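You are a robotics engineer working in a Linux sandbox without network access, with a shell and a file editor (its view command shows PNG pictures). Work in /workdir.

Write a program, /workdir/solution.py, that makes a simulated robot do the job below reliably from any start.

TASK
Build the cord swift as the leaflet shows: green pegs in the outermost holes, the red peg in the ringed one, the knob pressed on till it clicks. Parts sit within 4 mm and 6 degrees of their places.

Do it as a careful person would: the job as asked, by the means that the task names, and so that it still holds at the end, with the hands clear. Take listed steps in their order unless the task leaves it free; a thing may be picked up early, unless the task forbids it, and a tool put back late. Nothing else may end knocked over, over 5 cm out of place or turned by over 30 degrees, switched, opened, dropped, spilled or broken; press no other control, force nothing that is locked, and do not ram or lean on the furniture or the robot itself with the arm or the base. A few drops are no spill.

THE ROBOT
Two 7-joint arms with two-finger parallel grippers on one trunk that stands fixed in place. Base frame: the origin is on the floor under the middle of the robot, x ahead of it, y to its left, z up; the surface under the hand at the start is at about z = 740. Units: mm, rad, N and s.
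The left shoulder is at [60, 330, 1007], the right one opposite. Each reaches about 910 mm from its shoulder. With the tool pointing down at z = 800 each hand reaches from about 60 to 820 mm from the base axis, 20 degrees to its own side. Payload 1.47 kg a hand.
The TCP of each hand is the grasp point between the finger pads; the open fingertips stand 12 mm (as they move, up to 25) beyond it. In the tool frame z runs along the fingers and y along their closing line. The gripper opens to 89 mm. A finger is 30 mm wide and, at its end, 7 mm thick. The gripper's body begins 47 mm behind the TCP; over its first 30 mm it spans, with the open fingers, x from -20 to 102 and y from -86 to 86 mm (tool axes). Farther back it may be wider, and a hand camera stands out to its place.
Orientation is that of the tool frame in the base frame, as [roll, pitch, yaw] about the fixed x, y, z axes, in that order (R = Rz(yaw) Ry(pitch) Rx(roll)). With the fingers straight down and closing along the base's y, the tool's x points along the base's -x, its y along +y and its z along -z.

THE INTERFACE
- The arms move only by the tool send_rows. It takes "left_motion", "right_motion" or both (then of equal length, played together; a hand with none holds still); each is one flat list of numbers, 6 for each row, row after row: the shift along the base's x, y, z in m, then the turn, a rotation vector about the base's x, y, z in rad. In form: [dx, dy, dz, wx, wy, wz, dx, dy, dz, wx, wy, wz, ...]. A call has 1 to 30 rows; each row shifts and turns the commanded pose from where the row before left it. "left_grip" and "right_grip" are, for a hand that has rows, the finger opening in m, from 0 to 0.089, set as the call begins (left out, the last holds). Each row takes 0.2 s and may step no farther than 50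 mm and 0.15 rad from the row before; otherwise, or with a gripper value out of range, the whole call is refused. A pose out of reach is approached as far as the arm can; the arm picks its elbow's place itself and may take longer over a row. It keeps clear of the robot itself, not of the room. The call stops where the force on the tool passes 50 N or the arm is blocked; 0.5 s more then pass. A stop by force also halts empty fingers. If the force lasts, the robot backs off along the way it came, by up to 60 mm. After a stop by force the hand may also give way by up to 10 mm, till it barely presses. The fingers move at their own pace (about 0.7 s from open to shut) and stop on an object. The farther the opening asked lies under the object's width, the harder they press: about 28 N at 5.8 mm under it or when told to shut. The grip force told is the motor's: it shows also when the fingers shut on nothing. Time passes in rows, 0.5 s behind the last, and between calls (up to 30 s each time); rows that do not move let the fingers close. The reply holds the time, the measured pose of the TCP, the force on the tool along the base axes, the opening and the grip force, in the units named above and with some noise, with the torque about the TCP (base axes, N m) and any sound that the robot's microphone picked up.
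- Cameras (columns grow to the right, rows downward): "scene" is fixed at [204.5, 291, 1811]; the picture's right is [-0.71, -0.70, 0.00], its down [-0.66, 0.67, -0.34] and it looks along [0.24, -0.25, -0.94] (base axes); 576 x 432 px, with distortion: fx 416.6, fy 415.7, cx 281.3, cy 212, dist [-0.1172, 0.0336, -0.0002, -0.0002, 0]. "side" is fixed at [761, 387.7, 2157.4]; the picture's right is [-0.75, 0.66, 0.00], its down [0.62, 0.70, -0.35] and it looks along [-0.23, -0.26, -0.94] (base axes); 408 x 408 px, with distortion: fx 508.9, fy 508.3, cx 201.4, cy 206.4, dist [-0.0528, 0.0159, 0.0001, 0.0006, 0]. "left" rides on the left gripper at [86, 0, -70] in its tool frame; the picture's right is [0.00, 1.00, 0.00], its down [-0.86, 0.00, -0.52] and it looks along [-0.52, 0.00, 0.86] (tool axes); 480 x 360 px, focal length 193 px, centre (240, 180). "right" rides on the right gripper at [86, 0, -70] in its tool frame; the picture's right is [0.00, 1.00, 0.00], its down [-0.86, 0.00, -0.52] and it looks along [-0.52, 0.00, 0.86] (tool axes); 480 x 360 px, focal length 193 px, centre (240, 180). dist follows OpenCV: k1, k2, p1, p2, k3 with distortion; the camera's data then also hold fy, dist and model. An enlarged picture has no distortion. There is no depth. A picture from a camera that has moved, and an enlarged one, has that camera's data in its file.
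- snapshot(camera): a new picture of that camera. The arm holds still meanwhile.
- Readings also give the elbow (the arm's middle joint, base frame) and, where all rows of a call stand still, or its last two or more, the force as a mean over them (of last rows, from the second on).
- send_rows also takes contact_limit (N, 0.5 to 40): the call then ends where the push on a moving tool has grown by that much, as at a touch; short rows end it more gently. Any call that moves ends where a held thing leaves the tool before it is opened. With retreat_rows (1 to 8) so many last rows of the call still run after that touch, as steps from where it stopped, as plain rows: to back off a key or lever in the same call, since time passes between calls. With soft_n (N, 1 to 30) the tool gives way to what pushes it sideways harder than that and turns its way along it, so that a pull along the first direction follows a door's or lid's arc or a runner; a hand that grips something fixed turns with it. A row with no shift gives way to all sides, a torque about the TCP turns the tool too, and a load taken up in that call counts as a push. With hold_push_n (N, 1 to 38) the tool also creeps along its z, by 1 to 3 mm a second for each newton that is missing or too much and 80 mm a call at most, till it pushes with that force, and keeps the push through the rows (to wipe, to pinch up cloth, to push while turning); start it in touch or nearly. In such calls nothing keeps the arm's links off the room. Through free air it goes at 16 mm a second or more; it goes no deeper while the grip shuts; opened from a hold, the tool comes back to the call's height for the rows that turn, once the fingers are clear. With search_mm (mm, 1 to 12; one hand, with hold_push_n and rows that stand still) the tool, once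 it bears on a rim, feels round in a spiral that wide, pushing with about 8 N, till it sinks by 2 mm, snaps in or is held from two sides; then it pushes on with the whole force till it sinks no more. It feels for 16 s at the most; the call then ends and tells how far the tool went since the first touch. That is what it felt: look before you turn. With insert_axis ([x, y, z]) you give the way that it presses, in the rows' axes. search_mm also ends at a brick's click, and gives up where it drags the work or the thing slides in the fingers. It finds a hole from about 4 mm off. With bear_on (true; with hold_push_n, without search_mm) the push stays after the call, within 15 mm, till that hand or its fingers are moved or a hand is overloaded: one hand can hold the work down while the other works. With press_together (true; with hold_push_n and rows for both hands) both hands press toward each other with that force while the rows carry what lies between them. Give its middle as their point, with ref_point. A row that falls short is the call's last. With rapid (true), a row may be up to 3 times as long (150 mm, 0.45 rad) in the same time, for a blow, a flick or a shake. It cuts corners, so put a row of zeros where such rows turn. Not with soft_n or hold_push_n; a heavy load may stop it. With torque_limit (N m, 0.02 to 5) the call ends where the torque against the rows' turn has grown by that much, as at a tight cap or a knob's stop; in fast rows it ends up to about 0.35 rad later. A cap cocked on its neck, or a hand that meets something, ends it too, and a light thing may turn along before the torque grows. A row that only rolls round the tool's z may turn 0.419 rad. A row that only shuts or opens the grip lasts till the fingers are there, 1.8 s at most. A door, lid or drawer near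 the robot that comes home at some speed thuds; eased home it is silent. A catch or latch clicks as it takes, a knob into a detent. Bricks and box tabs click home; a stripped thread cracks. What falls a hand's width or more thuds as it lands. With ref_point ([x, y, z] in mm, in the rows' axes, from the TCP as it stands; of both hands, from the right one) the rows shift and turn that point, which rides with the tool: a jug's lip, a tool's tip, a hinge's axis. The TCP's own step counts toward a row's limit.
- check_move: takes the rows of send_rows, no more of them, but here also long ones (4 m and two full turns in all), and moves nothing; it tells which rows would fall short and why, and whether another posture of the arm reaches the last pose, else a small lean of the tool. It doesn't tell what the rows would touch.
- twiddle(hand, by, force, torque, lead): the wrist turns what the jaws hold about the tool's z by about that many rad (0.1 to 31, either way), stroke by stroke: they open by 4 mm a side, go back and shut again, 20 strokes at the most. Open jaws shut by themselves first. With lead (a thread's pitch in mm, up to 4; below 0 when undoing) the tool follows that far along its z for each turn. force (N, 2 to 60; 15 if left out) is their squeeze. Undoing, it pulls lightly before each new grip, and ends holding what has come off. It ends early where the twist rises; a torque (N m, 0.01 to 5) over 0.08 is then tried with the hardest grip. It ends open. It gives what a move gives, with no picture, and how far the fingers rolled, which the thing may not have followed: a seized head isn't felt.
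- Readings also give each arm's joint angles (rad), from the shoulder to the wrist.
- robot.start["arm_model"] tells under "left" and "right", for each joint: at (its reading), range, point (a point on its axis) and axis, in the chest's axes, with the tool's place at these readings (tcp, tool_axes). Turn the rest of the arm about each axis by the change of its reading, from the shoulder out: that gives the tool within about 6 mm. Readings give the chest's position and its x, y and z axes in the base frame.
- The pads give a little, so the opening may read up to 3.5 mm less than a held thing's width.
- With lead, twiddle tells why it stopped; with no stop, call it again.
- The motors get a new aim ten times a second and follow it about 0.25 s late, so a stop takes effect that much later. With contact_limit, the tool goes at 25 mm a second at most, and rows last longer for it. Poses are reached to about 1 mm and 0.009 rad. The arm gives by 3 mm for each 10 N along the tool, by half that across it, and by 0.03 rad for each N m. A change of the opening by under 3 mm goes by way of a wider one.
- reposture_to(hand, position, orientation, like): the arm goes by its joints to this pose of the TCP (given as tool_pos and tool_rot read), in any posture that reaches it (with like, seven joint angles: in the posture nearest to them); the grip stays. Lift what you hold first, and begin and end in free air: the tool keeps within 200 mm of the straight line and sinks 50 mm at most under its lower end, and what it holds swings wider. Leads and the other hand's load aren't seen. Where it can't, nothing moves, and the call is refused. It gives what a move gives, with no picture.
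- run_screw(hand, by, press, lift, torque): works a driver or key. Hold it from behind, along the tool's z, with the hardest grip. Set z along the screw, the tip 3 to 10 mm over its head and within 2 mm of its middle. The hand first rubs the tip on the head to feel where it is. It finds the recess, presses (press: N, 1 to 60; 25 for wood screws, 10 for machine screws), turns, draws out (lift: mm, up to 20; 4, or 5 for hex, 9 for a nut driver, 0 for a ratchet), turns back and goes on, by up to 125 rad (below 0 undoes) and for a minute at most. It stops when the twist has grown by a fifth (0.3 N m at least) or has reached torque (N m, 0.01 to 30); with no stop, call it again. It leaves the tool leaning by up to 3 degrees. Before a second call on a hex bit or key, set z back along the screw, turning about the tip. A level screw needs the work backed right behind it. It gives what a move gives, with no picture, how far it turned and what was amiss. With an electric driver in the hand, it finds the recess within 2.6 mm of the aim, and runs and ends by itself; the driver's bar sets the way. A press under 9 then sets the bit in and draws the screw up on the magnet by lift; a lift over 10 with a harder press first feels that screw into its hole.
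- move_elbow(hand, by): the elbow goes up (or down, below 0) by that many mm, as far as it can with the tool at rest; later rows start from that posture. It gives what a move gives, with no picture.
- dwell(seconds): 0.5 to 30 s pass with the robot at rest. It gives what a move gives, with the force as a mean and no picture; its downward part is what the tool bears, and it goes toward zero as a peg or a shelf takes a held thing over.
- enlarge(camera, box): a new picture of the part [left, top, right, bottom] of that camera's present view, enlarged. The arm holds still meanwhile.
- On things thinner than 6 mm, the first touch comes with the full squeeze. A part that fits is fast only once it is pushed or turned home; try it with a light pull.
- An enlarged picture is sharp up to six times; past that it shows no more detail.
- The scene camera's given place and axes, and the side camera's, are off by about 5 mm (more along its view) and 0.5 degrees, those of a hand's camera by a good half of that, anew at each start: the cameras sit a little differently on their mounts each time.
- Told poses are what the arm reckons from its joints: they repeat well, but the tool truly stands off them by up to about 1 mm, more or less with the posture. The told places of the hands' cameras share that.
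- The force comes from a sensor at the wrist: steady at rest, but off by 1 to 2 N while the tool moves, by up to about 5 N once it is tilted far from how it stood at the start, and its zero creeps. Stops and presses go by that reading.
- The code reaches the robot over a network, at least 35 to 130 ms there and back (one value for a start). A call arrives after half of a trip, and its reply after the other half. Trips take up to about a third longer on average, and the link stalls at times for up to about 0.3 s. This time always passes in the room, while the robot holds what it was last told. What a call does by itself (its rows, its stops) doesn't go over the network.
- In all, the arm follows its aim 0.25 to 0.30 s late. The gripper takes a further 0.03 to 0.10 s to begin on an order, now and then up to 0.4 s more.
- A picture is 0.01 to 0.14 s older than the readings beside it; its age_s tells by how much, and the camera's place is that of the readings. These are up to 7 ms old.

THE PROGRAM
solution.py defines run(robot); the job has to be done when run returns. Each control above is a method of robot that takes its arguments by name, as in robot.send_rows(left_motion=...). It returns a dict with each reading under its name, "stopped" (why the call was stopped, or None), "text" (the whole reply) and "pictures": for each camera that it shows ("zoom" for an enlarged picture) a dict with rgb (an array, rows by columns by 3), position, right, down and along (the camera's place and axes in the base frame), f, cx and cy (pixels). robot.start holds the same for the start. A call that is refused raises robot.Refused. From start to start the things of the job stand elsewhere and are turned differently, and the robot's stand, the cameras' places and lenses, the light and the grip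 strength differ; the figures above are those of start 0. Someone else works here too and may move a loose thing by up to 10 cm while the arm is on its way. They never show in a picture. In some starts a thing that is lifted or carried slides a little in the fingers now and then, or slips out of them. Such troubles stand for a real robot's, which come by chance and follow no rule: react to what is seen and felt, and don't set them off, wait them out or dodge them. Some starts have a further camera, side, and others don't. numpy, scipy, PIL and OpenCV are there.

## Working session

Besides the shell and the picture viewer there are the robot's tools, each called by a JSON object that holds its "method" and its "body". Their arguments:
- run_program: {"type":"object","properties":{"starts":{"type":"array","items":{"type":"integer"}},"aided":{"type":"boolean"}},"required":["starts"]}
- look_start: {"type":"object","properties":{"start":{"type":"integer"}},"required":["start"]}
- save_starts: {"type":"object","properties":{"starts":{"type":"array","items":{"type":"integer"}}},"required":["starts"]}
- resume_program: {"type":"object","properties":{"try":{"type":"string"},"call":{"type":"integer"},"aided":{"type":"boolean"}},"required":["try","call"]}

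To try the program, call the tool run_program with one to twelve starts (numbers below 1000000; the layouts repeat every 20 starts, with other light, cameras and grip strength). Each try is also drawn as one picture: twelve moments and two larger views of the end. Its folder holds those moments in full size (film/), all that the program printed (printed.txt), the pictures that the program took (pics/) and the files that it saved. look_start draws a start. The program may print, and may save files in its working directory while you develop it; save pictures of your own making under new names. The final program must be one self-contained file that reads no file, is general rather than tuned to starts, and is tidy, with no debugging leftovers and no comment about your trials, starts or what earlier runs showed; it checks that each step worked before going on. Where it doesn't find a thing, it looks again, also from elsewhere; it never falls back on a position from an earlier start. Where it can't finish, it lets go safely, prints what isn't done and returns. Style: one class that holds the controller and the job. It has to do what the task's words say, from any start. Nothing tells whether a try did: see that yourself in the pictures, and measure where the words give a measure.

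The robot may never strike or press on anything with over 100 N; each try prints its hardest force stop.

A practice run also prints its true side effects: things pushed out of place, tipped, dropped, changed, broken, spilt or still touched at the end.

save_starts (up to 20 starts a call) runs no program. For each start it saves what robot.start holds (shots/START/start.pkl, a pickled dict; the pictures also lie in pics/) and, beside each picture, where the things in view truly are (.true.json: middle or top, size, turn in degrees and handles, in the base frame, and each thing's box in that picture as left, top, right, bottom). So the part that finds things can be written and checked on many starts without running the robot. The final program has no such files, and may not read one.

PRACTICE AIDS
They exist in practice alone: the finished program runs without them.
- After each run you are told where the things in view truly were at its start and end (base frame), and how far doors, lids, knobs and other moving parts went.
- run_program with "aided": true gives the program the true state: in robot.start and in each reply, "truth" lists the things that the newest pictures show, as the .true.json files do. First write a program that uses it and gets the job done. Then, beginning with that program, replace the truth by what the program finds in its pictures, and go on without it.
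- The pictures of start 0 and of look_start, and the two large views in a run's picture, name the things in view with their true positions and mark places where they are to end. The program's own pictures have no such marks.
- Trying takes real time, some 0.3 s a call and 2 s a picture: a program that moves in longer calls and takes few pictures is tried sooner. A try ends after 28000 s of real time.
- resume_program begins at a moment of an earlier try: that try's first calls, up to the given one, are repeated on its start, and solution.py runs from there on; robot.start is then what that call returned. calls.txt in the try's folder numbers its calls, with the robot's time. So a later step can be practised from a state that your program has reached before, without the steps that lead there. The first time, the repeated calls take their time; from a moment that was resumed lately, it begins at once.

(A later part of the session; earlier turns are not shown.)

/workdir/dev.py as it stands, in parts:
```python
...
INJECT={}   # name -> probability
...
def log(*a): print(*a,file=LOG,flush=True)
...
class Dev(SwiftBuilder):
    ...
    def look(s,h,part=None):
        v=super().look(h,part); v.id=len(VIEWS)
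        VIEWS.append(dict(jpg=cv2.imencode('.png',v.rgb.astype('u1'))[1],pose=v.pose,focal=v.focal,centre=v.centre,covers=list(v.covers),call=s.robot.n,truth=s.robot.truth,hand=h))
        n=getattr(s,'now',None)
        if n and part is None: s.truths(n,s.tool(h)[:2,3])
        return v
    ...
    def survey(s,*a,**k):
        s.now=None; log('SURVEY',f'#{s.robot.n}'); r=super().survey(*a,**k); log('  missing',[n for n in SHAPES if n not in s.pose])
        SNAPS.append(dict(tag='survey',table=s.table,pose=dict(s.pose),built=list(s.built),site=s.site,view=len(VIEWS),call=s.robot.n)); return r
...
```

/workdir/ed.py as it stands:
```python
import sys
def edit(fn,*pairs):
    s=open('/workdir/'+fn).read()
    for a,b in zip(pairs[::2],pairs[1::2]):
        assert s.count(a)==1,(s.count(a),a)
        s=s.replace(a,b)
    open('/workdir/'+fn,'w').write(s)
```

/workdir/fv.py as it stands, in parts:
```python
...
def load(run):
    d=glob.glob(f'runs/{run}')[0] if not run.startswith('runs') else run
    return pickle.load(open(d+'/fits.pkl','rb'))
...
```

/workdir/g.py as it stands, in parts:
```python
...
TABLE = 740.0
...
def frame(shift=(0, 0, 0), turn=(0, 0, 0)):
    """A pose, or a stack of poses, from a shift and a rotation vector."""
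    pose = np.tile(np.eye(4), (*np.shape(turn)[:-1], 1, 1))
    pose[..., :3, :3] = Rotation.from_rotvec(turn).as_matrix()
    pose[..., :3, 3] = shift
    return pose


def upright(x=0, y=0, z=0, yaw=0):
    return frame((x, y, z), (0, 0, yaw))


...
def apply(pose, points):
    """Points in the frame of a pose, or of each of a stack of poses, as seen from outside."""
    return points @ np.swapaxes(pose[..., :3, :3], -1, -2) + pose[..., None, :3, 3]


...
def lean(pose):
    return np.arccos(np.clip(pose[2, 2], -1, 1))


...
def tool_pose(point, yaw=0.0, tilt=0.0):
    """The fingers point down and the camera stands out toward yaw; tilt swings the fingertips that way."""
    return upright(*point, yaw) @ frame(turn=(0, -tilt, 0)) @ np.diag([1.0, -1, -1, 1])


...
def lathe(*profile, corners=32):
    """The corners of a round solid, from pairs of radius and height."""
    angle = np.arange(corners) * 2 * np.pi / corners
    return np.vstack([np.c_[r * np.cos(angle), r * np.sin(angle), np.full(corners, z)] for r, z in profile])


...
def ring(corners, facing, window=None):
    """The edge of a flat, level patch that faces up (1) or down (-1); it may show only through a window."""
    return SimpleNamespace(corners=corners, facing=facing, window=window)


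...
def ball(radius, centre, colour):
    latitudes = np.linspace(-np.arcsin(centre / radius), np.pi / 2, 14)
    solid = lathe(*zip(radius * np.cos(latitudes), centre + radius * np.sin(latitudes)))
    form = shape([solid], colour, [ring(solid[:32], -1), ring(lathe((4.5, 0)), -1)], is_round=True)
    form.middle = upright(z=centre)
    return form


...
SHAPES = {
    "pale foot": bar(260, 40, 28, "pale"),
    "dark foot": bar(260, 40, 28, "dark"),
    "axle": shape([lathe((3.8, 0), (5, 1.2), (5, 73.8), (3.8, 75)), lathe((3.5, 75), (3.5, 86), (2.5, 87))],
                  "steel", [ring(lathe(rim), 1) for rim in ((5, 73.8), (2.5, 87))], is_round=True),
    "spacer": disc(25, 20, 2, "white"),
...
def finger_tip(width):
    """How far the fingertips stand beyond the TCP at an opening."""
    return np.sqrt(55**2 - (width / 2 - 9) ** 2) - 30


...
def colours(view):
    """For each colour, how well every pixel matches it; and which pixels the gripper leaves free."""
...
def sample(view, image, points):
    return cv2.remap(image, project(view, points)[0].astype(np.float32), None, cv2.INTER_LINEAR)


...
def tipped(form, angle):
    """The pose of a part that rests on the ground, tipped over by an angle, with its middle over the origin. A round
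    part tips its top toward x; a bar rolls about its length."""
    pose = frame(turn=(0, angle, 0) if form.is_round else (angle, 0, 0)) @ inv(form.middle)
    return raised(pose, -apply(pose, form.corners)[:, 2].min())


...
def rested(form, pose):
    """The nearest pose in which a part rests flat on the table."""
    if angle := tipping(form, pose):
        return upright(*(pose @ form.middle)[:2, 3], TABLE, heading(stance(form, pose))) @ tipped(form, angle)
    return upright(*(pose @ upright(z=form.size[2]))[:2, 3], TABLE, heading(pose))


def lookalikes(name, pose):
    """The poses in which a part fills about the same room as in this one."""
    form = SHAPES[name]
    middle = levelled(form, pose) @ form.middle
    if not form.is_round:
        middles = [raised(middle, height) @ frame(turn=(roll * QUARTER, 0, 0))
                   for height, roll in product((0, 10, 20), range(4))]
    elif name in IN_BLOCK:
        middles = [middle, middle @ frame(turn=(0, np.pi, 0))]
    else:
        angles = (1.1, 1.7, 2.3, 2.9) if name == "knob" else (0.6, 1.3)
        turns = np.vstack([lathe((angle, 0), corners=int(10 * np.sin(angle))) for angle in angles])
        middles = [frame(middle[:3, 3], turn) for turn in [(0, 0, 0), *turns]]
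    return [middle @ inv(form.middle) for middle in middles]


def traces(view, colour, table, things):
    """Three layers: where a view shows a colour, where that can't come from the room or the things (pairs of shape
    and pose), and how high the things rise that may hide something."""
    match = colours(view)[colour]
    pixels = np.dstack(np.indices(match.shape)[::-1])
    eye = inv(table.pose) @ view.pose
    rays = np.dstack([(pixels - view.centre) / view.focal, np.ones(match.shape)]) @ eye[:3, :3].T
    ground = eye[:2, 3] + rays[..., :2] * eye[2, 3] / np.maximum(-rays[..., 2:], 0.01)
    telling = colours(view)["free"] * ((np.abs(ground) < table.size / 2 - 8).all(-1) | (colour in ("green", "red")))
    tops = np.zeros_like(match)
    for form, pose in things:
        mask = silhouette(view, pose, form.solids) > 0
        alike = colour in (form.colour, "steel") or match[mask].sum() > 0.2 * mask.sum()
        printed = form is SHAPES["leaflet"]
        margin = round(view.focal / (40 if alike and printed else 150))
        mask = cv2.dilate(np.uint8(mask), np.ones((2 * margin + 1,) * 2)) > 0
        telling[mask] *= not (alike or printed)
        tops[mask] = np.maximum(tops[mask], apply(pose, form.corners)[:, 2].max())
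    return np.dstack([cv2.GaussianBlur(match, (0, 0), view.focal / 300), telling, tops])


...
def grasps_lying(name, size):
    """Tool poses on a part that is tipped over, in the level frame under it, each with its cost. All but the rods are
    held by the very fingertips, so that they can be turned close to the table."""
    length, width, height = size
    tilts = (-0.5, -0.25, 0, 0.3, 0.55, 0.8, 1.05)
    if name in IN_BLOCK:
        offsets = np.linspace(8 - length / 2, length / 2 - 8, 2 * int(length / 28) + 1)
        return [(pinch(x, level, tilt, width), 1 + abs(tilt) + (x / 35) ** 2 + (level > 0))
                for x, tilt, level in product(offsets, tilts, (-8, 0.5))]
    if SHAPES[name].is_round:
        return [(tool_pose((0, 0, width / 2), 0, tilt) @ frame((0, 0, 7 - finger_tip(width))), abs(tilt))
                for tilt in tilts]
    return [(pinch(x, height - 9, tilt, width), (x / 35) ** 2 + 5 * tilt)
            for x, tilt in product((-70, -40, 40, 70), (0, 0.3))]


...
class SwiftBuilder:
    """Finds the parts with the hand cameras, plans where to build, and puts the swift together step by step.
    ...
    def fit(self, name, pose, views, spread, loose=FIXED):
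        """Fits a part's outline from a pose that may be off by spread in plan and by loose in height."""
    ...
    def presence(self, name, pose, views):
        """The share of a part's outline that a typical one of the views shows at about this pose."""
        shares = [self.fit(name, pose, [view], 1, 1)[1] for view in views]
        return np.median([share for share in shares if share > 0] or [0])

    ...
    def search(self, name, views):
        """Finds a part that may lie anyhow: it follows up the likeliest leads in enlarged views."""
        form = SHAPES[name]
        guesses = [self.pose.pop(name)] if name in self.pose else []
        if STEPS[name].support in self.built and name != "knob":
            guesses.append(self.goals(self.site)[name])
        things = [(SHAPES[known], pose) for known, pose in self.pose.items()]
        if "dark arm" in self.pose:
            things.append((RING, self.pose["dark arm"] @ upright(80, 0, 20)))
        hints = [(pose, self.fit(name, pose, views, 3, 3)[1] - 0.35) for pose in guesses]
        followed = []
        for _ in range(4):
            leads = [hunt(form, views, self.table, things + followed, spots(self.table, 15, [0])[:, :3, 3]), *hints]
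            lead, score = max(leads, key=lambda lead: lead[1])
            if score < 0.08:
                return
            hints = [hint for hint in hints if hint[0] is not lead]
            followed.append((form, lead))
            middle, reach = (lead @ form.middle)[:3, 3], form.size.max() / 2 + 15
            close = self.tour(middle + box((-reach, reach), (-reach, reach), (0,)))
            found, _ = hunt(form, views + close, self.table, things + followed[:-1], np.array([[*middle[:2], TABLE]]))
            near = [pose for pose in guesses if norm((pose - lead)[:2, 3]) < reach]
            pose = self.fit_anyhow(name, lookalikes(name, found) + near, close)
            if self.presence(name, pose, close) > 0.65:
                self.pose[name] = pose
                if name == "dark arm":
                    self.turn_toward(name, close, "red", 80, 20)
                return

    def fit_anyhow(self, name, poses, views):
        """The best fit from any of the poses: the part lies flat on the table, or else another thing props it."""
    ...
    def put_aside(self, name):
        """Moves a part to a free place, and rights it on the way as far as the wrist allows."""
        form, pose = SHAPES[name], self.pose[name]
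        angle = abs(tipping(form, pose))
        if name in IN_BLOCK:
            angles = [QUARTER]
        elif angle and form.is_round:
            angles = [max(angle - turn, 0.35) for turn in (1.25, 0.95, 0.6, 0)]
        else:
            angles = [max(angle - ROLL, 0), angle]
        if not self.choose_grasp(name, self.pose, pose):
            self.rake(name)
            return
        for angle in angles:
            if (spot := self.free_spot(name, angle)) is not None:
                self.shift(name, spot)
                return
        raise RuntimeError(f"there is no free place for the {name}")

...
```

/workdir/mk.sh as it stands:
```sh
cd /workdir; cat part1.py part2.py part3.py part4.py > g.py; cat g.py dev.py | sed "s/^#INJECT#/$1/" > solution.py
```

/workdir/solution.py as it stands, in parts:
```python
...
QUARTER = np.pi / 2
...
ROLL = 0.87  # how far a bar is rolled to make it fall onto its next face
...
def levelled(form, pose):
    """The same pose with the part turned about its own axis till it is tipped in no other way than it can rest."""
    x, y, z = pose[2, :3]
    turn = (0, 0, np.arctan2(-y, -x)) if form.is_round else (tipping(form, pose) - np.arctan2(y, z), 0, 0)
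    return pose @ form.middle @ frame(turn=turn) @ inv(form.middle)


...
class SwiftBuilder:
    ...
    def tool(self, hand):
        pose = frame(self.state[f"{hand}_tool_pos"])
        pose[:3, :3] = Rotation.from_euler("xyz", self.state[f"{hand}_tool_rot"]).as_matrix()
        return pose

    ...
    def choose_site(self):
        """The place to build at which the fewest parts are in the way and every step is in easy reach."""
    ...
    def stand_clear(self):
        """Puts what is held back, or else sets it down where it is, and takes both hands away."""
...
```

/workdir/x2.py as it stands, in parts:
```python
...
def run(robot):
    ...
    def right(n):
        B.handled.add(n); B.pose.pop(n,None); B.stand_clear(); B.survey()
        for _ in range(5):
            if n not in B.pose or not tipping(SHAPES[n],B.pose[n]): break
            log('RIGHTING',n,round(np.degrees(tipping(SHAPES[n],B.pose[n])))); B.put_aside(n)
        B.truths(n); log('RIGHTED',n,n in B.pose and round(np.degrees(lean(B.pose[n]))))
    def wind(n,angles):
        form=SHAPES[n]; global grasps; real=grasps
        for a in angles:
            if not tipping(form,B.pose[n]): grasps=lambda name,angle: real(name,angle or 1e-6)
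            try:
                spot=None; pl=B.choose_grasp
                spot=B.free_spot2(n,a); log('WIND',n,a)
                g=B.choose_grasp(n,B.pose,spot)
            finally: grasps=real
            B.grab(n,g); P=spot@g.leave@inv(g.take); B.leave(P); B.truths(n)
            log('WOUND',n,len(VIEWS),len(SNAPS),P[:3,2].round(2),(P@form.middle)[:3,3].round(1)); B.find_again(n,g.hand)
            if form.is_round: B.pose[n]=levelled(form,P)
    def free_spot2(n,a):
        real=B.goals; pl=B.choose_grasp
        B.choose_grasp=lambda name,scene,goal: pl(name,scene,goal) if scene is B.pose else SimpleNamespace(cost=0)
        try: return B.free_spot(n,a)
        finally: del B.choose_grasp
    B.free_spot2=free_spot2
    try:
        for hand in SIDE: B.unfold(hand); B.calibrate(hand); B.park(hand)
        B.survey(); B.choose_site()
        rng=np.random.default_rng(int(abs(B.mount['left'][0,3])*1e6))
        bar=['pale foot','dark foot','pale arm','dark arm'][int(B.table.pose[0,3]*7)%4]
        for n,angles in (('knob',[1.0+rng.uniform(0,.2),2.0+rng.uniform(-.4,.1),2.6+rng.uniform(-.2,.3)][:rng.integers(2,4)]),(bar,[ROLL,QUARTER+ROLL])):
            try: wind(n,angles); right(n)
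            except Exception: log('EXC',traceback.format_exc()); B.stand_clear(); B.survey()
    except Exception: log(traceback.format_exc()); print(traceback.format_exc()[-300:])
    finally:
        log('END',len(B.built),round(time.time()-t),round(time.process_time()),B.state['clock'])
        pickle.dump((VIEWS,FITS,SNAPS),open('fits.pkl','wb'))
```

View /workdir/v/a.png

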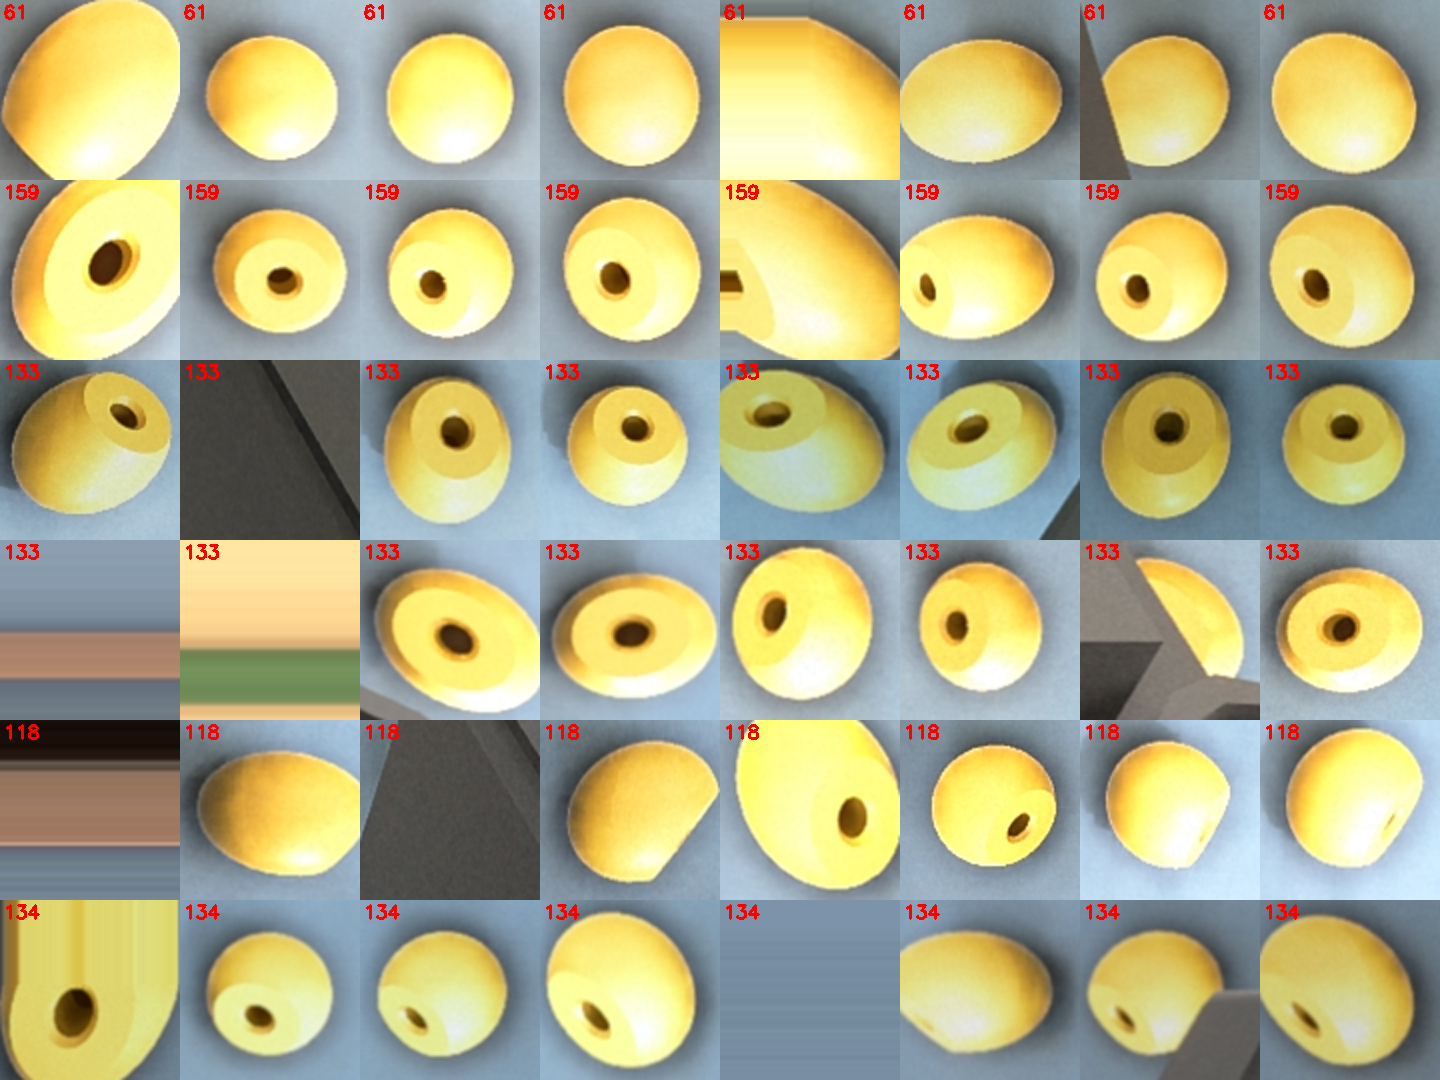

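```bash
cd /workdir && python - <<'E'
from ed import edit
edit('part1.py','''[ring(solid[:32], -1), ring(lathe((4.5, 0)), -1)]''','''[ring(lathe((3.9, 0)), -1)]''')
edit('part2.py','''        angles = (1.1, 1.7, 2.3, 2.9) if name == "knob" else (0.6, 1.3)
        turns = np.vstack([lathe((angle, 0), corners=int(10 * np.sin(angle))) for angle in angles])
        middles''','''        turns = lathe((1.2, 0), corners=10) if name == "knob" else lathe((0.6, 0), (1.3, 0), corners=5)
        middles''',
'''def traces(''','''def hole_up(pose, views):
    """The pose of the knob at about this place, if its hole shows as a dark spot; otherwise None."""
    form = SHAPES["knob"]
    poses = np.array([upright(*(pose @ form.middle)[:2, 3], TABLE, yaw) @ tipped(form, angle)
                      for yaw, angle in product(np.arange(0, 2 * np.pi, 0.1), np.arange(1.3, np.pi, 0.1))])
    points = apply(poses, lathe((1.5, 0), (8, 0), corners=8))
    votes, voters = 0, 1
    for view in views:
        rays = view.pose[:3, 3] - poses[:, :3, 3]
        hole, face = np.split(sample(view, view.rgb[..., 0] * colours(view)["free"], points), 2, axis=1)
        facing = (-(rays * poses[:, :3, 2]).sum(1) > 0.4 * norm(rays, axis=1)) & (face.min(1) > 0)
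        votes += facing * np.maximum(1 - hole.mean(1) / (face.min(1) + 1), 0)
        voters += facing
    return poses[np.argmax(votes / voters)] if (votes / voters).max() > 0.15 else None


def traces(''')
edit('part3.py','''        return [(tool_pose((0, 0, width / 2), 0, tilt) @ frame((0, 0, 7 - finger_tip(width))), abs(tilt))
                for tilt in tilts]''','''        return [(tool_pose((0, 0, width / 2), 0, tilt) @ frame((x, 0, 6 - finger_tip(width))), abs(tilt) + x / 3)
                for x, tilt in product((0, 6), (-0.6, *tilts))]''')
edit('part4.py','''            pose = self.fit_anyhow(name, lookalikes(name, found) + near, close)
''','''            pose = self.fit_anyhow(name, lookalikes(name, found) + near, close)
            if name == "knob" and (tumbled := hole_up(pose, close)) is not None:
                pose = rested(form, self.fit(name, tumbled, close, 2)[0])
''',
'''(1.25, 0.95, 0.6, 0)''','''(1.65, 1.35, 1.05, 0.7, 0)''')
E
sh mk.sh; cat > q13.py <<'E'
import fv,sys,glob,numpy as np,g as G,time
from g import *
np.set_printoptions(precision=2,suppress=True,linewidth=200)
for run in sys.argv[1:]:
  for d in sorted(glob.glob('runs/'+run+'*')):
    V,F,S=fv.load(d); last=None
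    for k,s in enumerate(S):
        if s['tag']!='knob': continue
        cl=[i for i in range(s['view'],min(len(V),s['view']+16)) if V[i]['focal']>200][:8]
        tr=[t for i in cl for t in V[i]['truth'] or [] if 'knob' in t['name']]
        if not tr or tr[0]['tilt']==last: continue
        last=tr[0]['tilt']; c=np.array(tr[0]['centre'],float); close=[fv.view(V,i) for i in cl]; form=SHAPES['knob']
        b=SwiftBuilder(SimpleNamespace(start={})); b.table=s['table']; b.pose={n:p for n,p in s['pose'].items() if n!='knob'}
        t=time.time(); p=b.fit_anyhow('knob',lookalikes('knob',upright(*(c+(2,-2,-12)))),close); h=hole_up(p,close); o=f'{d[5:]} {k} true {last} edge {np.degrees(lean(p)):.0f} {p[:3,2]}'
        if h is not None:
            q,sh=b.fit('knob',h,close,2); q=rested(form,q); o+=f' hole {np.degrees(lean(h)):.0f} fit {np.degrees(lean(q)):.0f} {q[:3,2]} {sh:.2f}'; p=q
        print(o,'err',((p@upright(z=13.5))[:3,3]-c).round(),'pres',round(b.presence('knob',p,close),2),f'{time.time()-t:.0f}s',flush=True)
E
python q13.py 026 023 024
```

```text
026_start308 1 true 61 edge 58 [-0.07  0.84  0.53] err [-2.  2.  0.] pres 0.83 11s
026_start308 2 true 159 edge 59 [-0.2   0.84  0.51] hole 155 fit 156 [ 0.16 -0.38 -0.91] 0.50 err [-0. -2.  1.] pres 0.93 11s
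026_start309 1 true 133 edge 48 [-0.33 -0.67  0.67] hole 138 fit 135 [-0.68  0.2  -0.71] 0.71 err [0. 1. 1.] pres 0.91 10s
026_start310 1 true 133 edge 61 [-0.52 -0.7   0.49] hole 143 fit 136 [-0.23 -0.66 -0.72] 0.49 err [-0.  0.  1.] pres 0.92 9s
026_start311 1 true 118 edge 0 [ 0. -0.  1.] hole 120 fit 120 [ 0.48  0.72 -0.5 ] 0.29 err [ 2. -0.  1.] pres 0.95 10s
026_start312 1 true 134 edge 48 [-0.48  0.57  0.67] hole 138 fit 138 [ 0.55 -0.39 -0.74] 0.66 err [0. 0. 1.] pres 0.93 9s
026_start313 1 true 61 edge 36 [-0.32 -0.49  0.81] err [ 1. -3.  1.] pres 0.84 9s
026_start313 2 true 118 edge 49 [-0.47 -0.59  0.66] hole 126 fit 120 [ 0.    0.87 -0.5 ] 0.46 err [2. 1. 1.] pres 0.99 9s
026_start313 3 true 0 edge 0 [0. 0. 1.] err [ 1.  1. -1.] pres 0.98 8s
023_start100 13 true 0 edge 0 [ 0. -0.  1.] err [-1.  0. -1.] pres 1.0 8s
023_start116 5 true 0 edge 0 [0. 0. 1.] err [ 1.  0. -0.] pres 1.0 8s
023_start185 9 true 0 edge 0 [ 0. -0.  1.] err [-1.  0. -0.] pres 1.0 9s
023_start185 13 true 131 edge 45 [0.06 0.7  0.71] hole 143 fit 138 [-0.66 -0.1  -0.74] 0.73 err [1. 1. 0.] pres 0.76 10s
024_start202 1 true 0 edge 48 [0.08 0.74 0.67] err [1. 3. 4.] pres 1.0 10s
024_start202 6 true 75 edge 33 [-0.29  0.45  0.84] err [-3.  3.  4.] pres 0.89 11s
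024_start203 5 true 0 edge 0 [ 0. -0.  1.] err [0. 0. 3.] pres 0.8 11s
024_start208 3 true 0 edge 0 [-0.  0.  1.] err [-0. -1. -0.] pres 1.0 12s
024_start213 1 true 0 edge 0 [0. 0. 1.] err [1. 1. 4.] pres 0.87 12s
024_start213 7 true 1 edge 0 [0. 0. 1.] err [ 0. -2.  0.] pres 0.62 8s
024_start214 3 true 0 edge 0 [-0.  0.  1.] err [ 0. -0. -0.] pres 1.0 9s
```

```bash
cd /workdir && python - <<'E'
from ed import edit
edit('part2.py','''        turns = lathe((1.2, 0), corners=10) if name == "knob" else lathe((0.6, 0), (1.3, 0), corners=5)
''','''        turns = [] if name == "knob" else lathe((0.6, 0), (1.3, 0), corners=5)
''')
E
sh mk.sh; grep -A14 "EXC" runs/026_start309/log.txt | tail -16; grep -h "^WIND" runs/026_*/log.txt
```

```text
--
EXC Traceback (most recent call last):
  File "solution.py", line 1661, in run
    try: wind(n,angles); right(n)
         ~~~~^^^^^^^^^^
  File "solution.py", line 1643, in wind
    spot=B.free_spot2(n,a); log('WIND',n,a)
  File "solution.py", line 1652, in free_spot2
    try: return B.free_spot(n,a)
                ~~~~~~~~~~~^^^^^
  File "solution.py", line 1238, in free_spot
    form, goals = SHAPES[name], self.goals(self.site)
                                ~~~~~~~~~~^^^^^^^^^^^
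  File "solution.py", line 1153, in goals
    goals[name] = self.pose[name] if name in self.built else goals[step.support] @ step.place
                                                             ~~~~~~~~~~~~~~~~~~~~^~~~~~~~~~~~
WIND knob 1.0700256722326456
WIND knob 1.8280562468400041
WIND knob 2.8153182665546432
WIND knob 1.0685548819551187
WIND knob 1.7291735558441756
WIND knob 1.026714803649325
WIND knob 1.6184287198334217
WIND knob 1.028568537936664
WIND knob 1.8093645914691399
WIND knob 1.1612315881119009
WIND knob 1.8456221406464355
WIND knob 1.0539828222952026
WIND knob 1.9405676878356812
WIND knob 2.418197184039939
```

```bash
cd /workdir && python - <<'E'
from ed import edit
edit('x2.py','''B.stand_clear(); B.survey()
        for _ in range(5):''','''B.stand_clear(); B.survey(); B.choose_site()
        for _ in range(6):''',
'''            if form.is_round: B.pose[n]=levelled(form,P)
''','''            if form.is_round and lean(B.pose[n])>1.3: break
            if form.is_round: B.pose[n]=levelled(form,P)
''',
'''(('knob',[1.0+rng.uniform(0,.2),2.0+rng.uniform(-.4,.1),2.6+rng.uniform(-.2,.3)][:rng.integers(2,4)]),(bar,[ROLL,QUARTER+ROLL]))''','''((bar,[ROLL,QUARTER+ROLL]),('knob',[1.2,2.3]))''',
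'''B.stand_clear(); B.survey()
    except''','''B.stand_clear(); B.survey(); B.choose_site()
    except''',
'''bar=['pale foot','dark foot','pale arm','dark arm'][int(B.table.pose[0,3]*7)%4]''','''bar=['pale foot','dark foot','pale arm','dark arm'][rng.integers(4)]''')
edit('dev.py','''if n and part is None: s.truths''','''if n and part is None and s.tool(h)[2,3]<1050: s.truths''')
E
sh mk.sh; cat x2.py >> solution.py
```

```text
(no output)
```

{"method": "run_program", "body": {"starts": [314,315,316,317,318,319], "aided": true}}

```text
start 314: the program ran to its end; ended at 1046 s after 616 calls; force stops 0; side effects: none; picture: runs/027_start314/film.png
truly, at the start (base frame, mm): pale swift foot middle [582.0, 16.0, 754.0], turned -39.0 degrees; dark swift foot middle [542.0, 312.0, 754.0], turned 0.0 degrees; white spacer middle [412.0, 75.0, 750.0], turned 165.0 degrees; pale swift arm middle [497.0, 454.0, 750.0], turned -7.0 degrees; dark swift arm middle [485.0, -134.0, 750.0], turned 2.0 degrees; long green peg middle [484.0, -233.0, 803.0], turned -85.0 degrees; long green peg middle [531.0, -229.0, 803.0], turned -85.0 degrees; long green peg middle [627.0, -220.0, 803.0], turned -85.0 degrees; long green peg middle [675.0, -216.0, 803.0], turned -85.0 degrees; short red peg middle [579.0, -225.0, 778.0], turned -85.0 degrees; brass collar middle [520.0, 234.0, 745.0], turned 62.0 degrees; steel axle middle [723.0, -212.0, 792.0], turned -85.0 degrees; yellow ball knob middle [490.0, -354.0, 754.0], turned -170.0 degrees; peg block middle [603.0, -222.0, 754.0], turned 5.0 degrees
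truly, at the end (base frame, mm): pale swift foot middle [582.0, 16.0, 754.0], turned -39.0 degrees; dark swift foot middle [546.0, 303.0, 754.0], turned 1.0 degrees; white spacer middle [412.0, 75.0, 750.0], turned 165.0 degrees; pale swift arm middle [497.0, 454.0, 750.0], turned -7.0 degrees; dark swift arm middle [485.0, -134.0, 750.0], turned 2.0 degrees; long green peg middle [484.0, -233.0, 803.0], turned -85.0 degrees; long green peg middle [531.0, -229.0, 803.0], turned -85.0 degrees; long green peg middle [629.0, -216.0, 803.0], turned -86.0 degrees; long green peg middle [675.0, -216.0, 803.0], turned -85.0 degrees; short red peg middle [579.0, -225.0, 778.0], turned -85.0 degrees; brass collar middle [520.0, 234.0, 745.0], turned 62.0 degrees; steel axle middle [723.0, -212.0, 792.0], turned -85.0 degrees; yellow ball knob middle [761.0, -382.0, 753.0], turned -52.0 degrees

start 315: the program ran to its end; ended at 748 s after 483 calls; force stops 0; side effects: none; picture: runs/027_start315/film.png
truly, at the start (base frame, mm): pale swift foot middle [532.0, 136.0, 754.0], turned 98.0 degrees; dark swift foot middle [369.0, 241.0, 754.0], turned -65.0 degrees; white spacer middle [392.0, -120.0, 750.0], turned 166.0 degrees; pale swift arm middle [514.0, 453.0, 750.0], turned -165.0 degrees; dark swift arm middle [485.0, -223.0, 750.0], turned -179.0 degrees; long green peg middle [407.0, -315.0, 803.0], turned -88.0 degrees; long green peg middle [455.0, -313.0, 803.0], turned -88.0 degrees; long green peg middle [551.0, -310.0, 803.0], turned -88.0 degrees; long green peg middle [599.0, -308.0, 803.0], turned -88.0 degrees; short red peg middle [503.0, -312.0, 778.0], turned -88.0 degrees; brass collar middle [519.0, -119.0, 745.0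], turned 77.0 degrees; steel axle middle [647.0, -306.0, 792.0], turned -88.0 degrees; yellow ball knob middle [432.0, 39.0, 754.0], turned -56.0 degrees; peg block middle [527.0, -311.0, 754.0], turned 2.0 degrees
truly, at the end (base frame, mm): pale swift foot middle [532.0, 136.0, 754.0], turned 98.0 degrees; dark swift foot middle [347.0, 150.0, 754.0], turned -90.0 degrees; white spacer middle [392.0, -120.0, 750.0], turned 166.0 degrees; pale swift arm middle [514.0, 453.0, 750.0], turned -165.0 degrees; dark swift arm middle [485.0, -223.0, 750.0], turned -179.0 degrees; long green peg middle [407.0, -315.0, 803.0], turned -88.0 degrees; long green peg middle [455.0, -313.0, 803.0], turned -88.0 degrees; long green peg middle [551.0, -310.0, 803.0], turned -88.0 degrees; long green peg middle [599.0, -308.0, 803.0], turned -88.0 degrees; short red peg middle [503.0, -312.0, 778.0], turned -88.0 degrees; brass collar middle [519.0, -119.0, 745.0], turned 77.0 degrees; steel axle middle [647.0, -306.0, 792.0], turned -88.0 degrees; yellow ball knob middle [639.0, 280.0, 754.0], turned -129.0 degrees

start 316: the program ran to its end; ended at 638 s after 410 calls; force stops 0; side effects: none; picture: runs/027_start316/film.png
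truly, at the start (base frame, mm): pale swift foot middle [561.0, -217.0, 754.0], turned 176.0 degrees; dark swift foot middle [578.0, -26.0, 754.0], turned 79.0 degrees; white spacer middle [555.0, 390.0, 750.0], turned 59.0 degrees; pale swift arm middle [553.0, 217.0, 750.0], turned 180.0 degrees; dark swift arm middle [576.0, -323.0, 750.0], turned -5.0 degrees; long green peg middle [518.0, -410.0, 803.0], turned -88.0 degrees; long green peg middle [566.0, -408.0, 803.0], turned -88.0 degrees; long green peg middle [662.0, -405.0, 803.0], turned -88.0 degrees; long green peg middle [710.0, -403.0, 803.0], turned -88.0 degrees; short red peg middle [614.0, -407.0, 778.0], turned -88.0 degrees; brass collar middle [674.0, -48.0, 745.0], turned -178.0 degrees; steel axle middle [757.0, -402.0, 792.0], turned -88.0 degrees; yellow ball knob middle [361.0, -442.0, 754.0], turned 13.0 degrees; peg block middle [638.0, -406.0, 754.0], turned 2.0 degrees
truly, at the end (base frame, mm): pale swift foot middle [561.0, -217.0, 754.0], turned 176.0 degrees; dark swift foot middle [375.0, 22.0, 754.0], turned 90.0 degrees; white spacer middle [555.0, 390.0, 750.0], turned 59.0 degrees; pale swift arm middle [553.0, 217.0, 750.0], turned 180.0 degrees; dark swift arm middle [576.0, -323.0, 750.0], turned -5.0 degrees; long green peg middle [518.0, -410.0, 803.0], turned -88.0 degrees; long green peg middle [566.0, -408.0, 803.0], turned -88.0 degrees; long green peg middle [662.0, -405.0, 803.0], turned -88.0 degrees; long green peg middle [710.0, -403.0, 803.0], turned -88.0 degrees; short red peg middle [614.0, -407.0, 778.0], turned -88.0 degrees; brass collar middle [674.0, -48.0, 745.0], turned -178.0 degrees; steel axle middle [757.0, -402.0, 792.0], turned -88.0 degrees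; yellow ball knob middle [449.0, -549.0, 754.0], turned -166.0 degrees

start 317: the program ran to its end; ended at 471 s after 303 calls; force stops 0; side effects: none; picture: runs/027_start317/film.png
truly, at the start (base frame, mm): pale swift foot middle [609.0, 90.0, 754.0], turned -132.0 degrees; dark swift foot middle [759.0, 58.0, 754.0], turned -92.0 degrees; white spacer middle [447.0, 141.0, 750.0], turned -178.0 degrees; pale swift arm middle [611.0, 308.0, 750.0], turned -11.0 degrees; dark swift arm middle [577.0, -127.0, 750.0], turned -1.0 degrees; long green peg middle [595.0, -296.0, 803.0], turned -83.0 degrees; long green peg middle [642.0, -290.0, 803.0], turned -83.0 degrees; long green peg middle [738.0, -279.0, 803.0], turned -83.0 degrees; long green peg middle [785.0, -273.0, 803.0], turned -83.0 degrees; short red peg middle [690.0, -284.0, 778.0], turned -83.0 degrees; brass collar middle [498.0, -296.0, 745.0], turned 85.0 degrees; steel axle middle [833.0, -267.0, 792.0], turned -83.0 degrees; yellow ball knob middle [693.0, -188.0, 754.0], turned 107.0 degrees; peg block middle [714.0, -282.0, 754.0], turned 7.0 degrees
truly, at the end (base frame, mm): pale swift foot middle [599.0, 90.0, 760.0], turned -90.0 degrees; dark swift foot middle [759.0, 58.0, 754.0], turned -92.0 degrees; white spacer middle [447.0, 141.0, 750.0], turned -178.0 degrees; pale swift arm middle [611.0, 308.0, 750.0], turned -11.0 degrees; dark swift arm middle [577.0, -127.0, 750.0], turned -1.0 degrees; long green peg middle [595.0, -296.0, 803.0], turned -83.0 degrees; long green peg middle [642.0, -290.0, 803.0], turned -83.0 degrees; long green peg middle [738.0, -279.0, 803.0], turned -83.0 degrees; long green peg middle [785.0, -273.0, 803.0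], turned -83.0 degrees; short red peg middle [690.0, -284.0, 778.0], turned -83.0 degrees; brass collar middle [498.0, -296.0, 745.0], turned 85.0 degrees; steel axle middle [833.0, -267.0, 792.0], turned -83.0 degrees; yellow ball knob middle [525.0, -202.0, 754.0], turned 40.0 degrees

start 318: the program ran to its end; ended at 541 s after 344 calls; force stops 0; side effects: none; picture: runs/027_start318/film.png
truly, at the start (base frame, mm): pale swift foot middle [651.0, 62.0, 754.0], turned 179.0 degrees; dark swift foot middle [689.0, 355.0, 754.0], turned 16.0 degrees; white spacer middle [660.0, 246.0, 750.0], turned -121.0 degrees; pale swift arm middle [643.0, 452.0, 750.0], turned -177.0 degrees; dark swift arm middle [633.0, -25.0, 750.0], turned -5.0 degrees; long green peg middle [434.0, -180.0, 803.0], turned -108.0 degrees; long green peg middle [480.0, -194.0, 803.0], turned -108.0 degrees; long green peg middle [571.0, -223.0, 803.0], turned -108.0 degrees; long green peg middle [617.0, -237.0, 803.0], turned -108.0 degrees; short red peg middle [525.0, -209.0, 778.0], turned -108.0 degrees; brass collar middle [521.0, 357.0, 745.0], turned 80.0 degrees; steel axle middle [663.0, -252.0, 792.0], turned -108.0 degrees; yellow ball knob middle [714.0, 126.0, 754.0], turned -145.0 degrees; peg block middle [548.0, -216.0, 754.0], turned -18.0 degrees
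truly, at the end (base frame, mm): pale swift foot middle [651.0, 62.0, 754.0], turned 179.0 degrees; dark swift foot middle [689.0, 355.0, 754.0], turned 16.0 degrees; white spacer middle [660.0, 246.0, 750.0], turned -121.0 degrees; pale swift arm middle [615.0, 498.0, 750.0], turned -180.0 degrees; dark swift arm middle [633.0, -25.0, 750.0], turned -5.0 degrees; long green peg middle [434.0, -180.0, 803.0], turned -108.0 degrees; long green peg middle [480.0, -194.0, 803.0], turned -108.0 degrees; long green peg middle [571.0, -223.0, 803.0], turned -108.0 degrees; long green peg middle [617.0, -237.0, 803.0], turned -108.0 degrees; short red peg middle [525.0, -209.0, 778.0], turned -108.0 degrees; brass collar middle [521.0, 357.0, 745.0], turned 80.0 degrees; steel axle middle [663.0, -252.0, 792.0], turned -108.0 degrees; yellow ball knob middle [564.0, 213.0, 754.0], turned 114.0 degrees

start 319: the program ran to its end; ended at 979 s after 609 calls; force stops 0; side effects: none; picture: runs/027_start319/film.png
truly, at the start (base frame, mm): pale swift foot middle [454.0, 45.0, 754.0], turned -89.0 degrees; dark swift foot middle [391.0, 127.0, 754.0], turned 92.0 degrees; white spacer middle [307.0, 84.0, 750.0], turned 50.0 degrees; pale swift arm middle [514.0, 441.0, 750.0], turned 165.0 degrees; dark swift arm middle [481.0, -173.0, 750.0], turned 3.0 degrees; long green peg middle [401.0, -290.0, 803.0], turned -100.0 degrees; long green peg middle [449.0, -298.0, 803.0], turned -100.0 degrees; long green peg middle [543.0, -314.0, 803.0], turned -100.0 degrees; long green peg middle [591.0, -322.0, 803.0], turned -100.0 degrees; short red peg middle [496.0, -306.0, 778.0], turned -100.0 degrees; brass collar middle [560.0, 56.0, 745.0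], turned 108.0 degrees; steel axle middle [638.0, -330.0, 792.0], turned -100.0 degrees; yellow ball knob middle [523.0, -2.0, 754.0], turned -70.0 degrees; peg block middle [520.0, -310.0, 754.0], turned -10.0 degrees; cord swift leaflet middle [722.0, 133.0, 873.0], turned -91.0 degrees
truly, at the end (base frame, mm): pale swift foot middle [454.0, 45.0, 754.0], turned -89.0 degrees; dark swift foot middle [391.0, 127.0, 754.0], turned 92.0 degrees; white spacer middle [307.0, 84.0, 750.0], turned 50.0 degrees; pale swift arm middle [514.0, 441.0, 750.0], turned 165.0 degrees; dark swift arm middle [680.0, -428.0, 750.0], turned 0.0 degrees; long green peg middle [401.0, -290.0, 803.0], turned -100.0 degrees; long green peg middle [449.0, -298.0, 803.0], turned -100.0 degrees; long green peg middle [543.0, -314.0, 803.0], turned -100.0 degrees; long green peg middle [591.0, -322.0, 803.0], turned -100.0 degrees; short red peg middle [496.0, -306.0, 778.0], turned -100.0 degrees; brass collar middle [560.0, 56.0, 745.0], turned 108.0 degrees; steel axle middle [638.0, -330.0, 792.0], turned -100.0 degrees; yellow ball knob middle [590.0, -143.0, 754.0], turned -36.0 degrees
```

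```bash
cd /workdir; cat > sm.sh <<'E'
# compact summary: sm.sh RUN START [n]
grep  "truth\|WOUND\|FOUND\|^[A-Za-z]*Error\|RIGHT\|presence\|TROUBLE\|INJECT\|BUG\|RAKE" runs/$1_start$2/log.txt | sed 's/ t=[0-9.]*//; s/truth [a-z ]* \([a-z]*\) \[/T [/; s/\.0\b//g; s/ \[[0-9]*, [0-9]*\]$//; s/presence [a-z ]*/p/; s/  */ /g; s/WOUND \([a-z ]*\) [0-9].*/WOUND \1/; s/ \([0-9]*\)$/ \1/' | uniq | cut -c1-90 | head -${3:-80} | tr '\n' '|' | sed 's/RIGHTING/\nRIGHTING/g; s/WOUND/\nWOUND/g; s/RIGHTED/\nRIGHTED/g; s/TROUBLE/\nTROUBLE/g; s/INJECT/\nINJECT/g'; echo
E
for s in 314 315 316 317 318 319; do echo == $s; sh sm.sh 027 $s; done
```

```text
== 314
 T [542, 312, 754] 0 0| T [545, 317, 795] 0 50| T [545, 302, 760] 0 90|
WOUND dark foot| p0.99 328| T [545, 302, 760] 0 90| FOUND dark foot [545.62 301.77 760. ] [-0. -1. 0.] 90| T [545, 302, 760] 0 90| T [544, 318, 793] 0 140| T [546, 303, 754] 1 180|
WOUND dark foot| p0.87 325| T [546, 303, 754] 1 180| FOUND dark foot [546.24 302.5 754. ] [-0. 0. 1.] 0| p0.86 327| T [546, 303, 754] 1 180| FOUND dark foot [546.35 302.53 754. ] [-0. -0. 1.] 0| T [546, 303, 754] 1 180|
RIGHTED dark foot 0| T [490, -354, 754] -170 0| T [488, -342, 785] -104 68| T [521, -348, 753] -65 159|
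WOUND knob| p0.93 829| T [521, -348, 753] -65 159| FOUND knob [ 519.4 -348.15 755.98] [ 0.11 0.28 -0.95] 162| p0.88 321| T [546, 303, 754] 1 180| FOUND dark foot [546.45 302.56 754. ] [-0. 0. 1.] 0| p0.93 829| T [521, -348, 753] -65 159| FOUND knob [ 519.43 -348.18 755.99] [ 0.11 0.29 -0.95] 162|
RIGHTING knob 162| T [521, -348, 753] -65 159| T [668, -373, 787] -115 82| p0.94 810| T [689, -383, 753] -157 159| FOUND knob [ 688.31 -381.11 755.96] [-0.21 -0.36 -0.91] 155|
RIGHTING knob 155| T [689, -383, 753] -157 159| T [697, -372, 781] -67 118| p0.89 800| T [697, -370, 754] -72 112| FOUND knob [ 693.78 -367.98 755.95] [ 0.67 -0.63 -0.39] 113|
RIGHTING knob 113| T [697, -370, 754] -72 112| T [728, -373, 787] 172 51| p0.82 678| T [761, -382, 753] -52 133| FOUND knob [ 761.2 -379.13 755.96] [-0.48 -0.51 -0.71] 135|
RIGHTING knob 135| log('
RIGHTING',n,round(np.degrees(tipping(SHAPES[n],B.pose[n])))); B.put_aside(n)|RuntimeError: there is no clear way for the right hand| p0.88 322| T [546, 303, 754] 1 180| FOUND dark foot [546.25 302.44 754. ] [-0. 0. 1.] 0| p0.89 657| T [761, -382, 753] -52 133| FOUND knob [ 761.06 -379. 755.95] [-0.47 -0.56 -0.68] 133|
== 315
 T [369, 241, 754] -65 0| T [333, 151, 795] -90 50| T [347, 150, 754] -90 0|
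WOUND dark foot| p0.93 507| T [347, 150, 754] -90 0| FOUND dark foot [345.58 149.62 754. ] [0. 0. 1.] 0|TypeError: 'NoneType' object is not subscriptable| p0.95 505| T [347, 150, 754] -90 0| FOUND dark foot [345.55 149.49 754. ] [0. 0. 1.] 0| T [432, 39, 754] -56 0| T [634, 118, 788] -3 69| T [634, 97, 753] 2 145|
WOUND knob| p0.87 829| T [634, 97, 753] 2 145| FOUND knob [633.89 98.78 756. ] [-0.15 -0.48 -0.87] 150| p0.93 507| T [347, 150, 754] -90 0| FOUND dark foot [345.39 149.38 754. ] [0. 0. 1.] 0| p0.86 829| T [634, 97, 753] 2 145| FOUND knob [633.38 98.66 756. ] [-0.16 -0.48 -0.86] 150|
RIGHTING knob 150| T [634, 97, 753] 2 145| T [634, 182, 788] 170 50| p0.74 829| T [644, 215, 753] 161 159| FOUND knob [643.31 215.08 755.99] [-0.29 0.15 -0.95] 161|
RIGHTING knob 161| T [644, 215, 753] 161 159| T [633, 212, 788] -42 62| p0.91 829| T [628, 251, 754] 102 128| FOUND knob [627.46 253.02 755.99] [-0.28 -0.7 -0.65] 131|
RIGHTING knob 131| T [628, 251, 754] 102 128| T [632, 269, 787] -129 34| p0.93 829| T [639, 280, 754] -129 0| FOUND knob [637.78 280.58 751. ] [-0. -0. 1.] 0| T [639, 280, 754] -129 0|
RIGHTED knob 0|
== 316
 T [578, -26, 754] 79 0| T [388, 21, 794] 90 50| T [375, 22, 754] 90 0|
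WOUND dark foot| p0.96 470| T [375, 22, 754] 90 0| FOUND dark foot [375.43 21.2 754. ] [0. 0. 1.] 0|TypeError: 'NoneType' object is not subscriptable| p0.96 471| T [375, 22, 754] 90 0| FOUND dark foot [375.34 21.36 754. ] [-0. 0. 1.] 0| T [361, -442, 754] 13 0| T [387, -457, 790] -100 69| T [363, -421, 754] 161 118|
WOUND knob| p0.83 829| T [363, -421, 754] 161 118| FOUND knob [ 362.04 -419.24 755.98] [ 0.36 -0.78 -0.52] 121| p0.96 467| T [375, 22, 754] 90 0| FOUND dark foot [375.3 21.46 754. ] [-0. 0. 1.] 0| p0.85 829| T [363, -421, 754] 161 118| FOUND knob [ 362.36 -419.03 755.98] [ 0.31 -0.8 -0.52] 121|
RIGHTING knob 121| T [363, -421, 754] 161 118| T [422, -426, 788] -23 79| p0.98 829| T [429, -412, 753] -111 155| FOUND knob [ 427.68 -412.04 755.98] [ 0.39 -0.04 -0.92] 157|
RIGHTING knob 157| T [429, -412, 753] -111 155| T [448, -522, 785] -148 95| p0.8 829| T [449, -549, 754] -166 118| FOUND knob [ 445.99 -555.13 751. ] [ 0. -0. 1.] 0| T [449, -549, 754] -166 118|
RIGHTED knob 0|
== 317
 T [609, 90, 754] -132 0| T [615, 90, 794] -90 50| T [599, 90, 760] -90 90|
WOUND pale foot| log('
WOUND',n,len(VIEWS),len(SNAPS),P[:3,2].round(2),(P@form.middle)[:3,3].round(1)); B.f| p0.96 290| T [599, 90, 760] -90 90| FOUND pale foot [598.87 89.61 760. ] [-1. 0. 0.] 90| T [693, -188, 754] 107 0| T [525, -208, 789] -122 69| T [517, -193, 754] 138 118|
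WOUND knob| p0.99 829| T [517, -193, 754] 138 118| FOUND knob [ 516.22 -194.55 756. ] [ 0.35 0.8 -0.49] 119| p0.95 290| T [599, 90, 760] -90 90| FOUND pale foot [598.96 89.35 760. ] [-1. 0. 0.] 90| p0.99 829| T [517, -193, 754] 138 118| FOUND knob [ 516.42 -194.49 755.99] [ 0.33 0.8 -0.5 ] 120|
RIGHTING knob 120| T [517, -193, 754] 138 118| T [525, -211, 787] 36 24| p1 829| T [525, -202, 754] 40 0| FOUND knob [ 525.1 -201.49 751. ] [0. 0. 1.] 0| T [525, -202, 754] 40 0|
RIGHTED knob 0|
== 318
 T [643, 452, 750] -177 0| T [614, 488, 789] 180 50| T [615, 498, 750] -180 0|
WOUND pale arm| p0.89 290| T [615, 498, 750] -180 0| FOUND pale arm [615.85 499.86 750. ] [ 0. -0. 1.] 0|TypeError: 'NoneType' object is not subscriptable| p0.89 290| T [615, 498, 750] -180 0| FOUND pale arm [616.11 500. 750. ] [ 0. -0. 1.] 0| T [714, 126, 754] -145 0| T [675, 162, 787] 16 69| T [681, 178, 754] -31 128|
WOUND knob| p0.89 829| T [681, 178, 754] -31 128| FOUND knob [682.35 175.94 756. ] [-0.27 0.72 -0.64] 130| p0.88 290| T [615, 498, 750] -180 0| FOUND pale arm [616.2 499.85 750. ] [-0. -0. 1.] 0| p0.88 829| T [681, 178, 754] -31 128| FOUND knob [682.52 176.01 756. ] [-0.27 0.72 -0.64] 130|
RIGHTING knob 130| T [681, 178, 754] -31 128| T [554, 219, 787] 108 33| p0.95 829| T [564, 213, 754] 114 0| FOUND knob [564.25 213.79 751. ] [ 0. -0. 1.] 0| T [564, 213, 754] 114 0|
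RIGHTED knob 0|
== 319
 T [481, -173, 750] 3 0| T [678, -420, 788] 0 50| T [680, -428, 750] 0 0|
WOUND dark arm| p0.79 290| T [680, -428, 750] 0 0| FOUND dark arm [ 680.57 -428.36 750. ] [0. 0. 1.] 0|TypeError: 'NoneType' object is not subscriptable| p0.78 290| T [680, -428, 750] 0 0| FOUND dark arm [ 680.52 -428.14 750. ] [ 0. -0. 1.] 0| T [523, -2, 754] -70 0| T [560, -29, 787] 141 69| T [573, 1, 753] -177 159|
WOUND knob| p0.92 829| T [573, 1, 753] -177 159| FOUND knob [573.97 1.19 756. ] [-0.34 -0.13 -0.93] 159| p0.79 290| T [680, -428, 750] 0 0| FOUND dark arm [ 680.71 -428.2 750. ] [0. 0. 1.] 0| p0.91 829| T [573, 1, 753] -177 159| FOUND knob [574.12 1.5 756. ] [-0.3 -0.12 -0.94] 161|
RIGHTING knob 161| T [573, 1, 753] -177 159| T [682, -150, 787] -131 64| p0.92 814| T [705, -162, 753] -63 152| FOUND knob [ 704.42 -162.68 755.96] [ 0.32 0.27 -0.91] 155|
RIGHTING knob 155| T [705, -162, 753] -63 152| T [681, -212, 785] -118 92| p0.93 829| T [689, -215, 753] -121 134| FOUND knob [ 687.07 -214.63 755.97] [ 0.47 -0.52 -0.71] 136|
RIGHTING knob 136| T [689, -215, 753] -121 134| T [680, -211, 786] -136 56| p0.9 807| T [712, -224, 753] -82 159| FOUND knob [ 713.45 -224.36 756. ] [-0.18 -0.08 -0.98] 169|
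RIGHTING knob 169| T [712, -224, 753] -82 159| T [588, -153, 787] -22 61| p1 829| T [589, -151, 757] -22 61| FOUND knob [ 589.83 -147.78 755.99] [ 0.02 -0.89 0.46] 62|
RIGHTING knob 62| T [589, -151, 757] -22 61| T [588, -153, 788] -34 19| p1 829| T [590, -143, 754] -36 0| FOUND knob [ 589.59 -141.74 751. ] [-0. 0. 1.] 0| T [590, -143, 754] -36 0|
RIGHTED knob 0|
```

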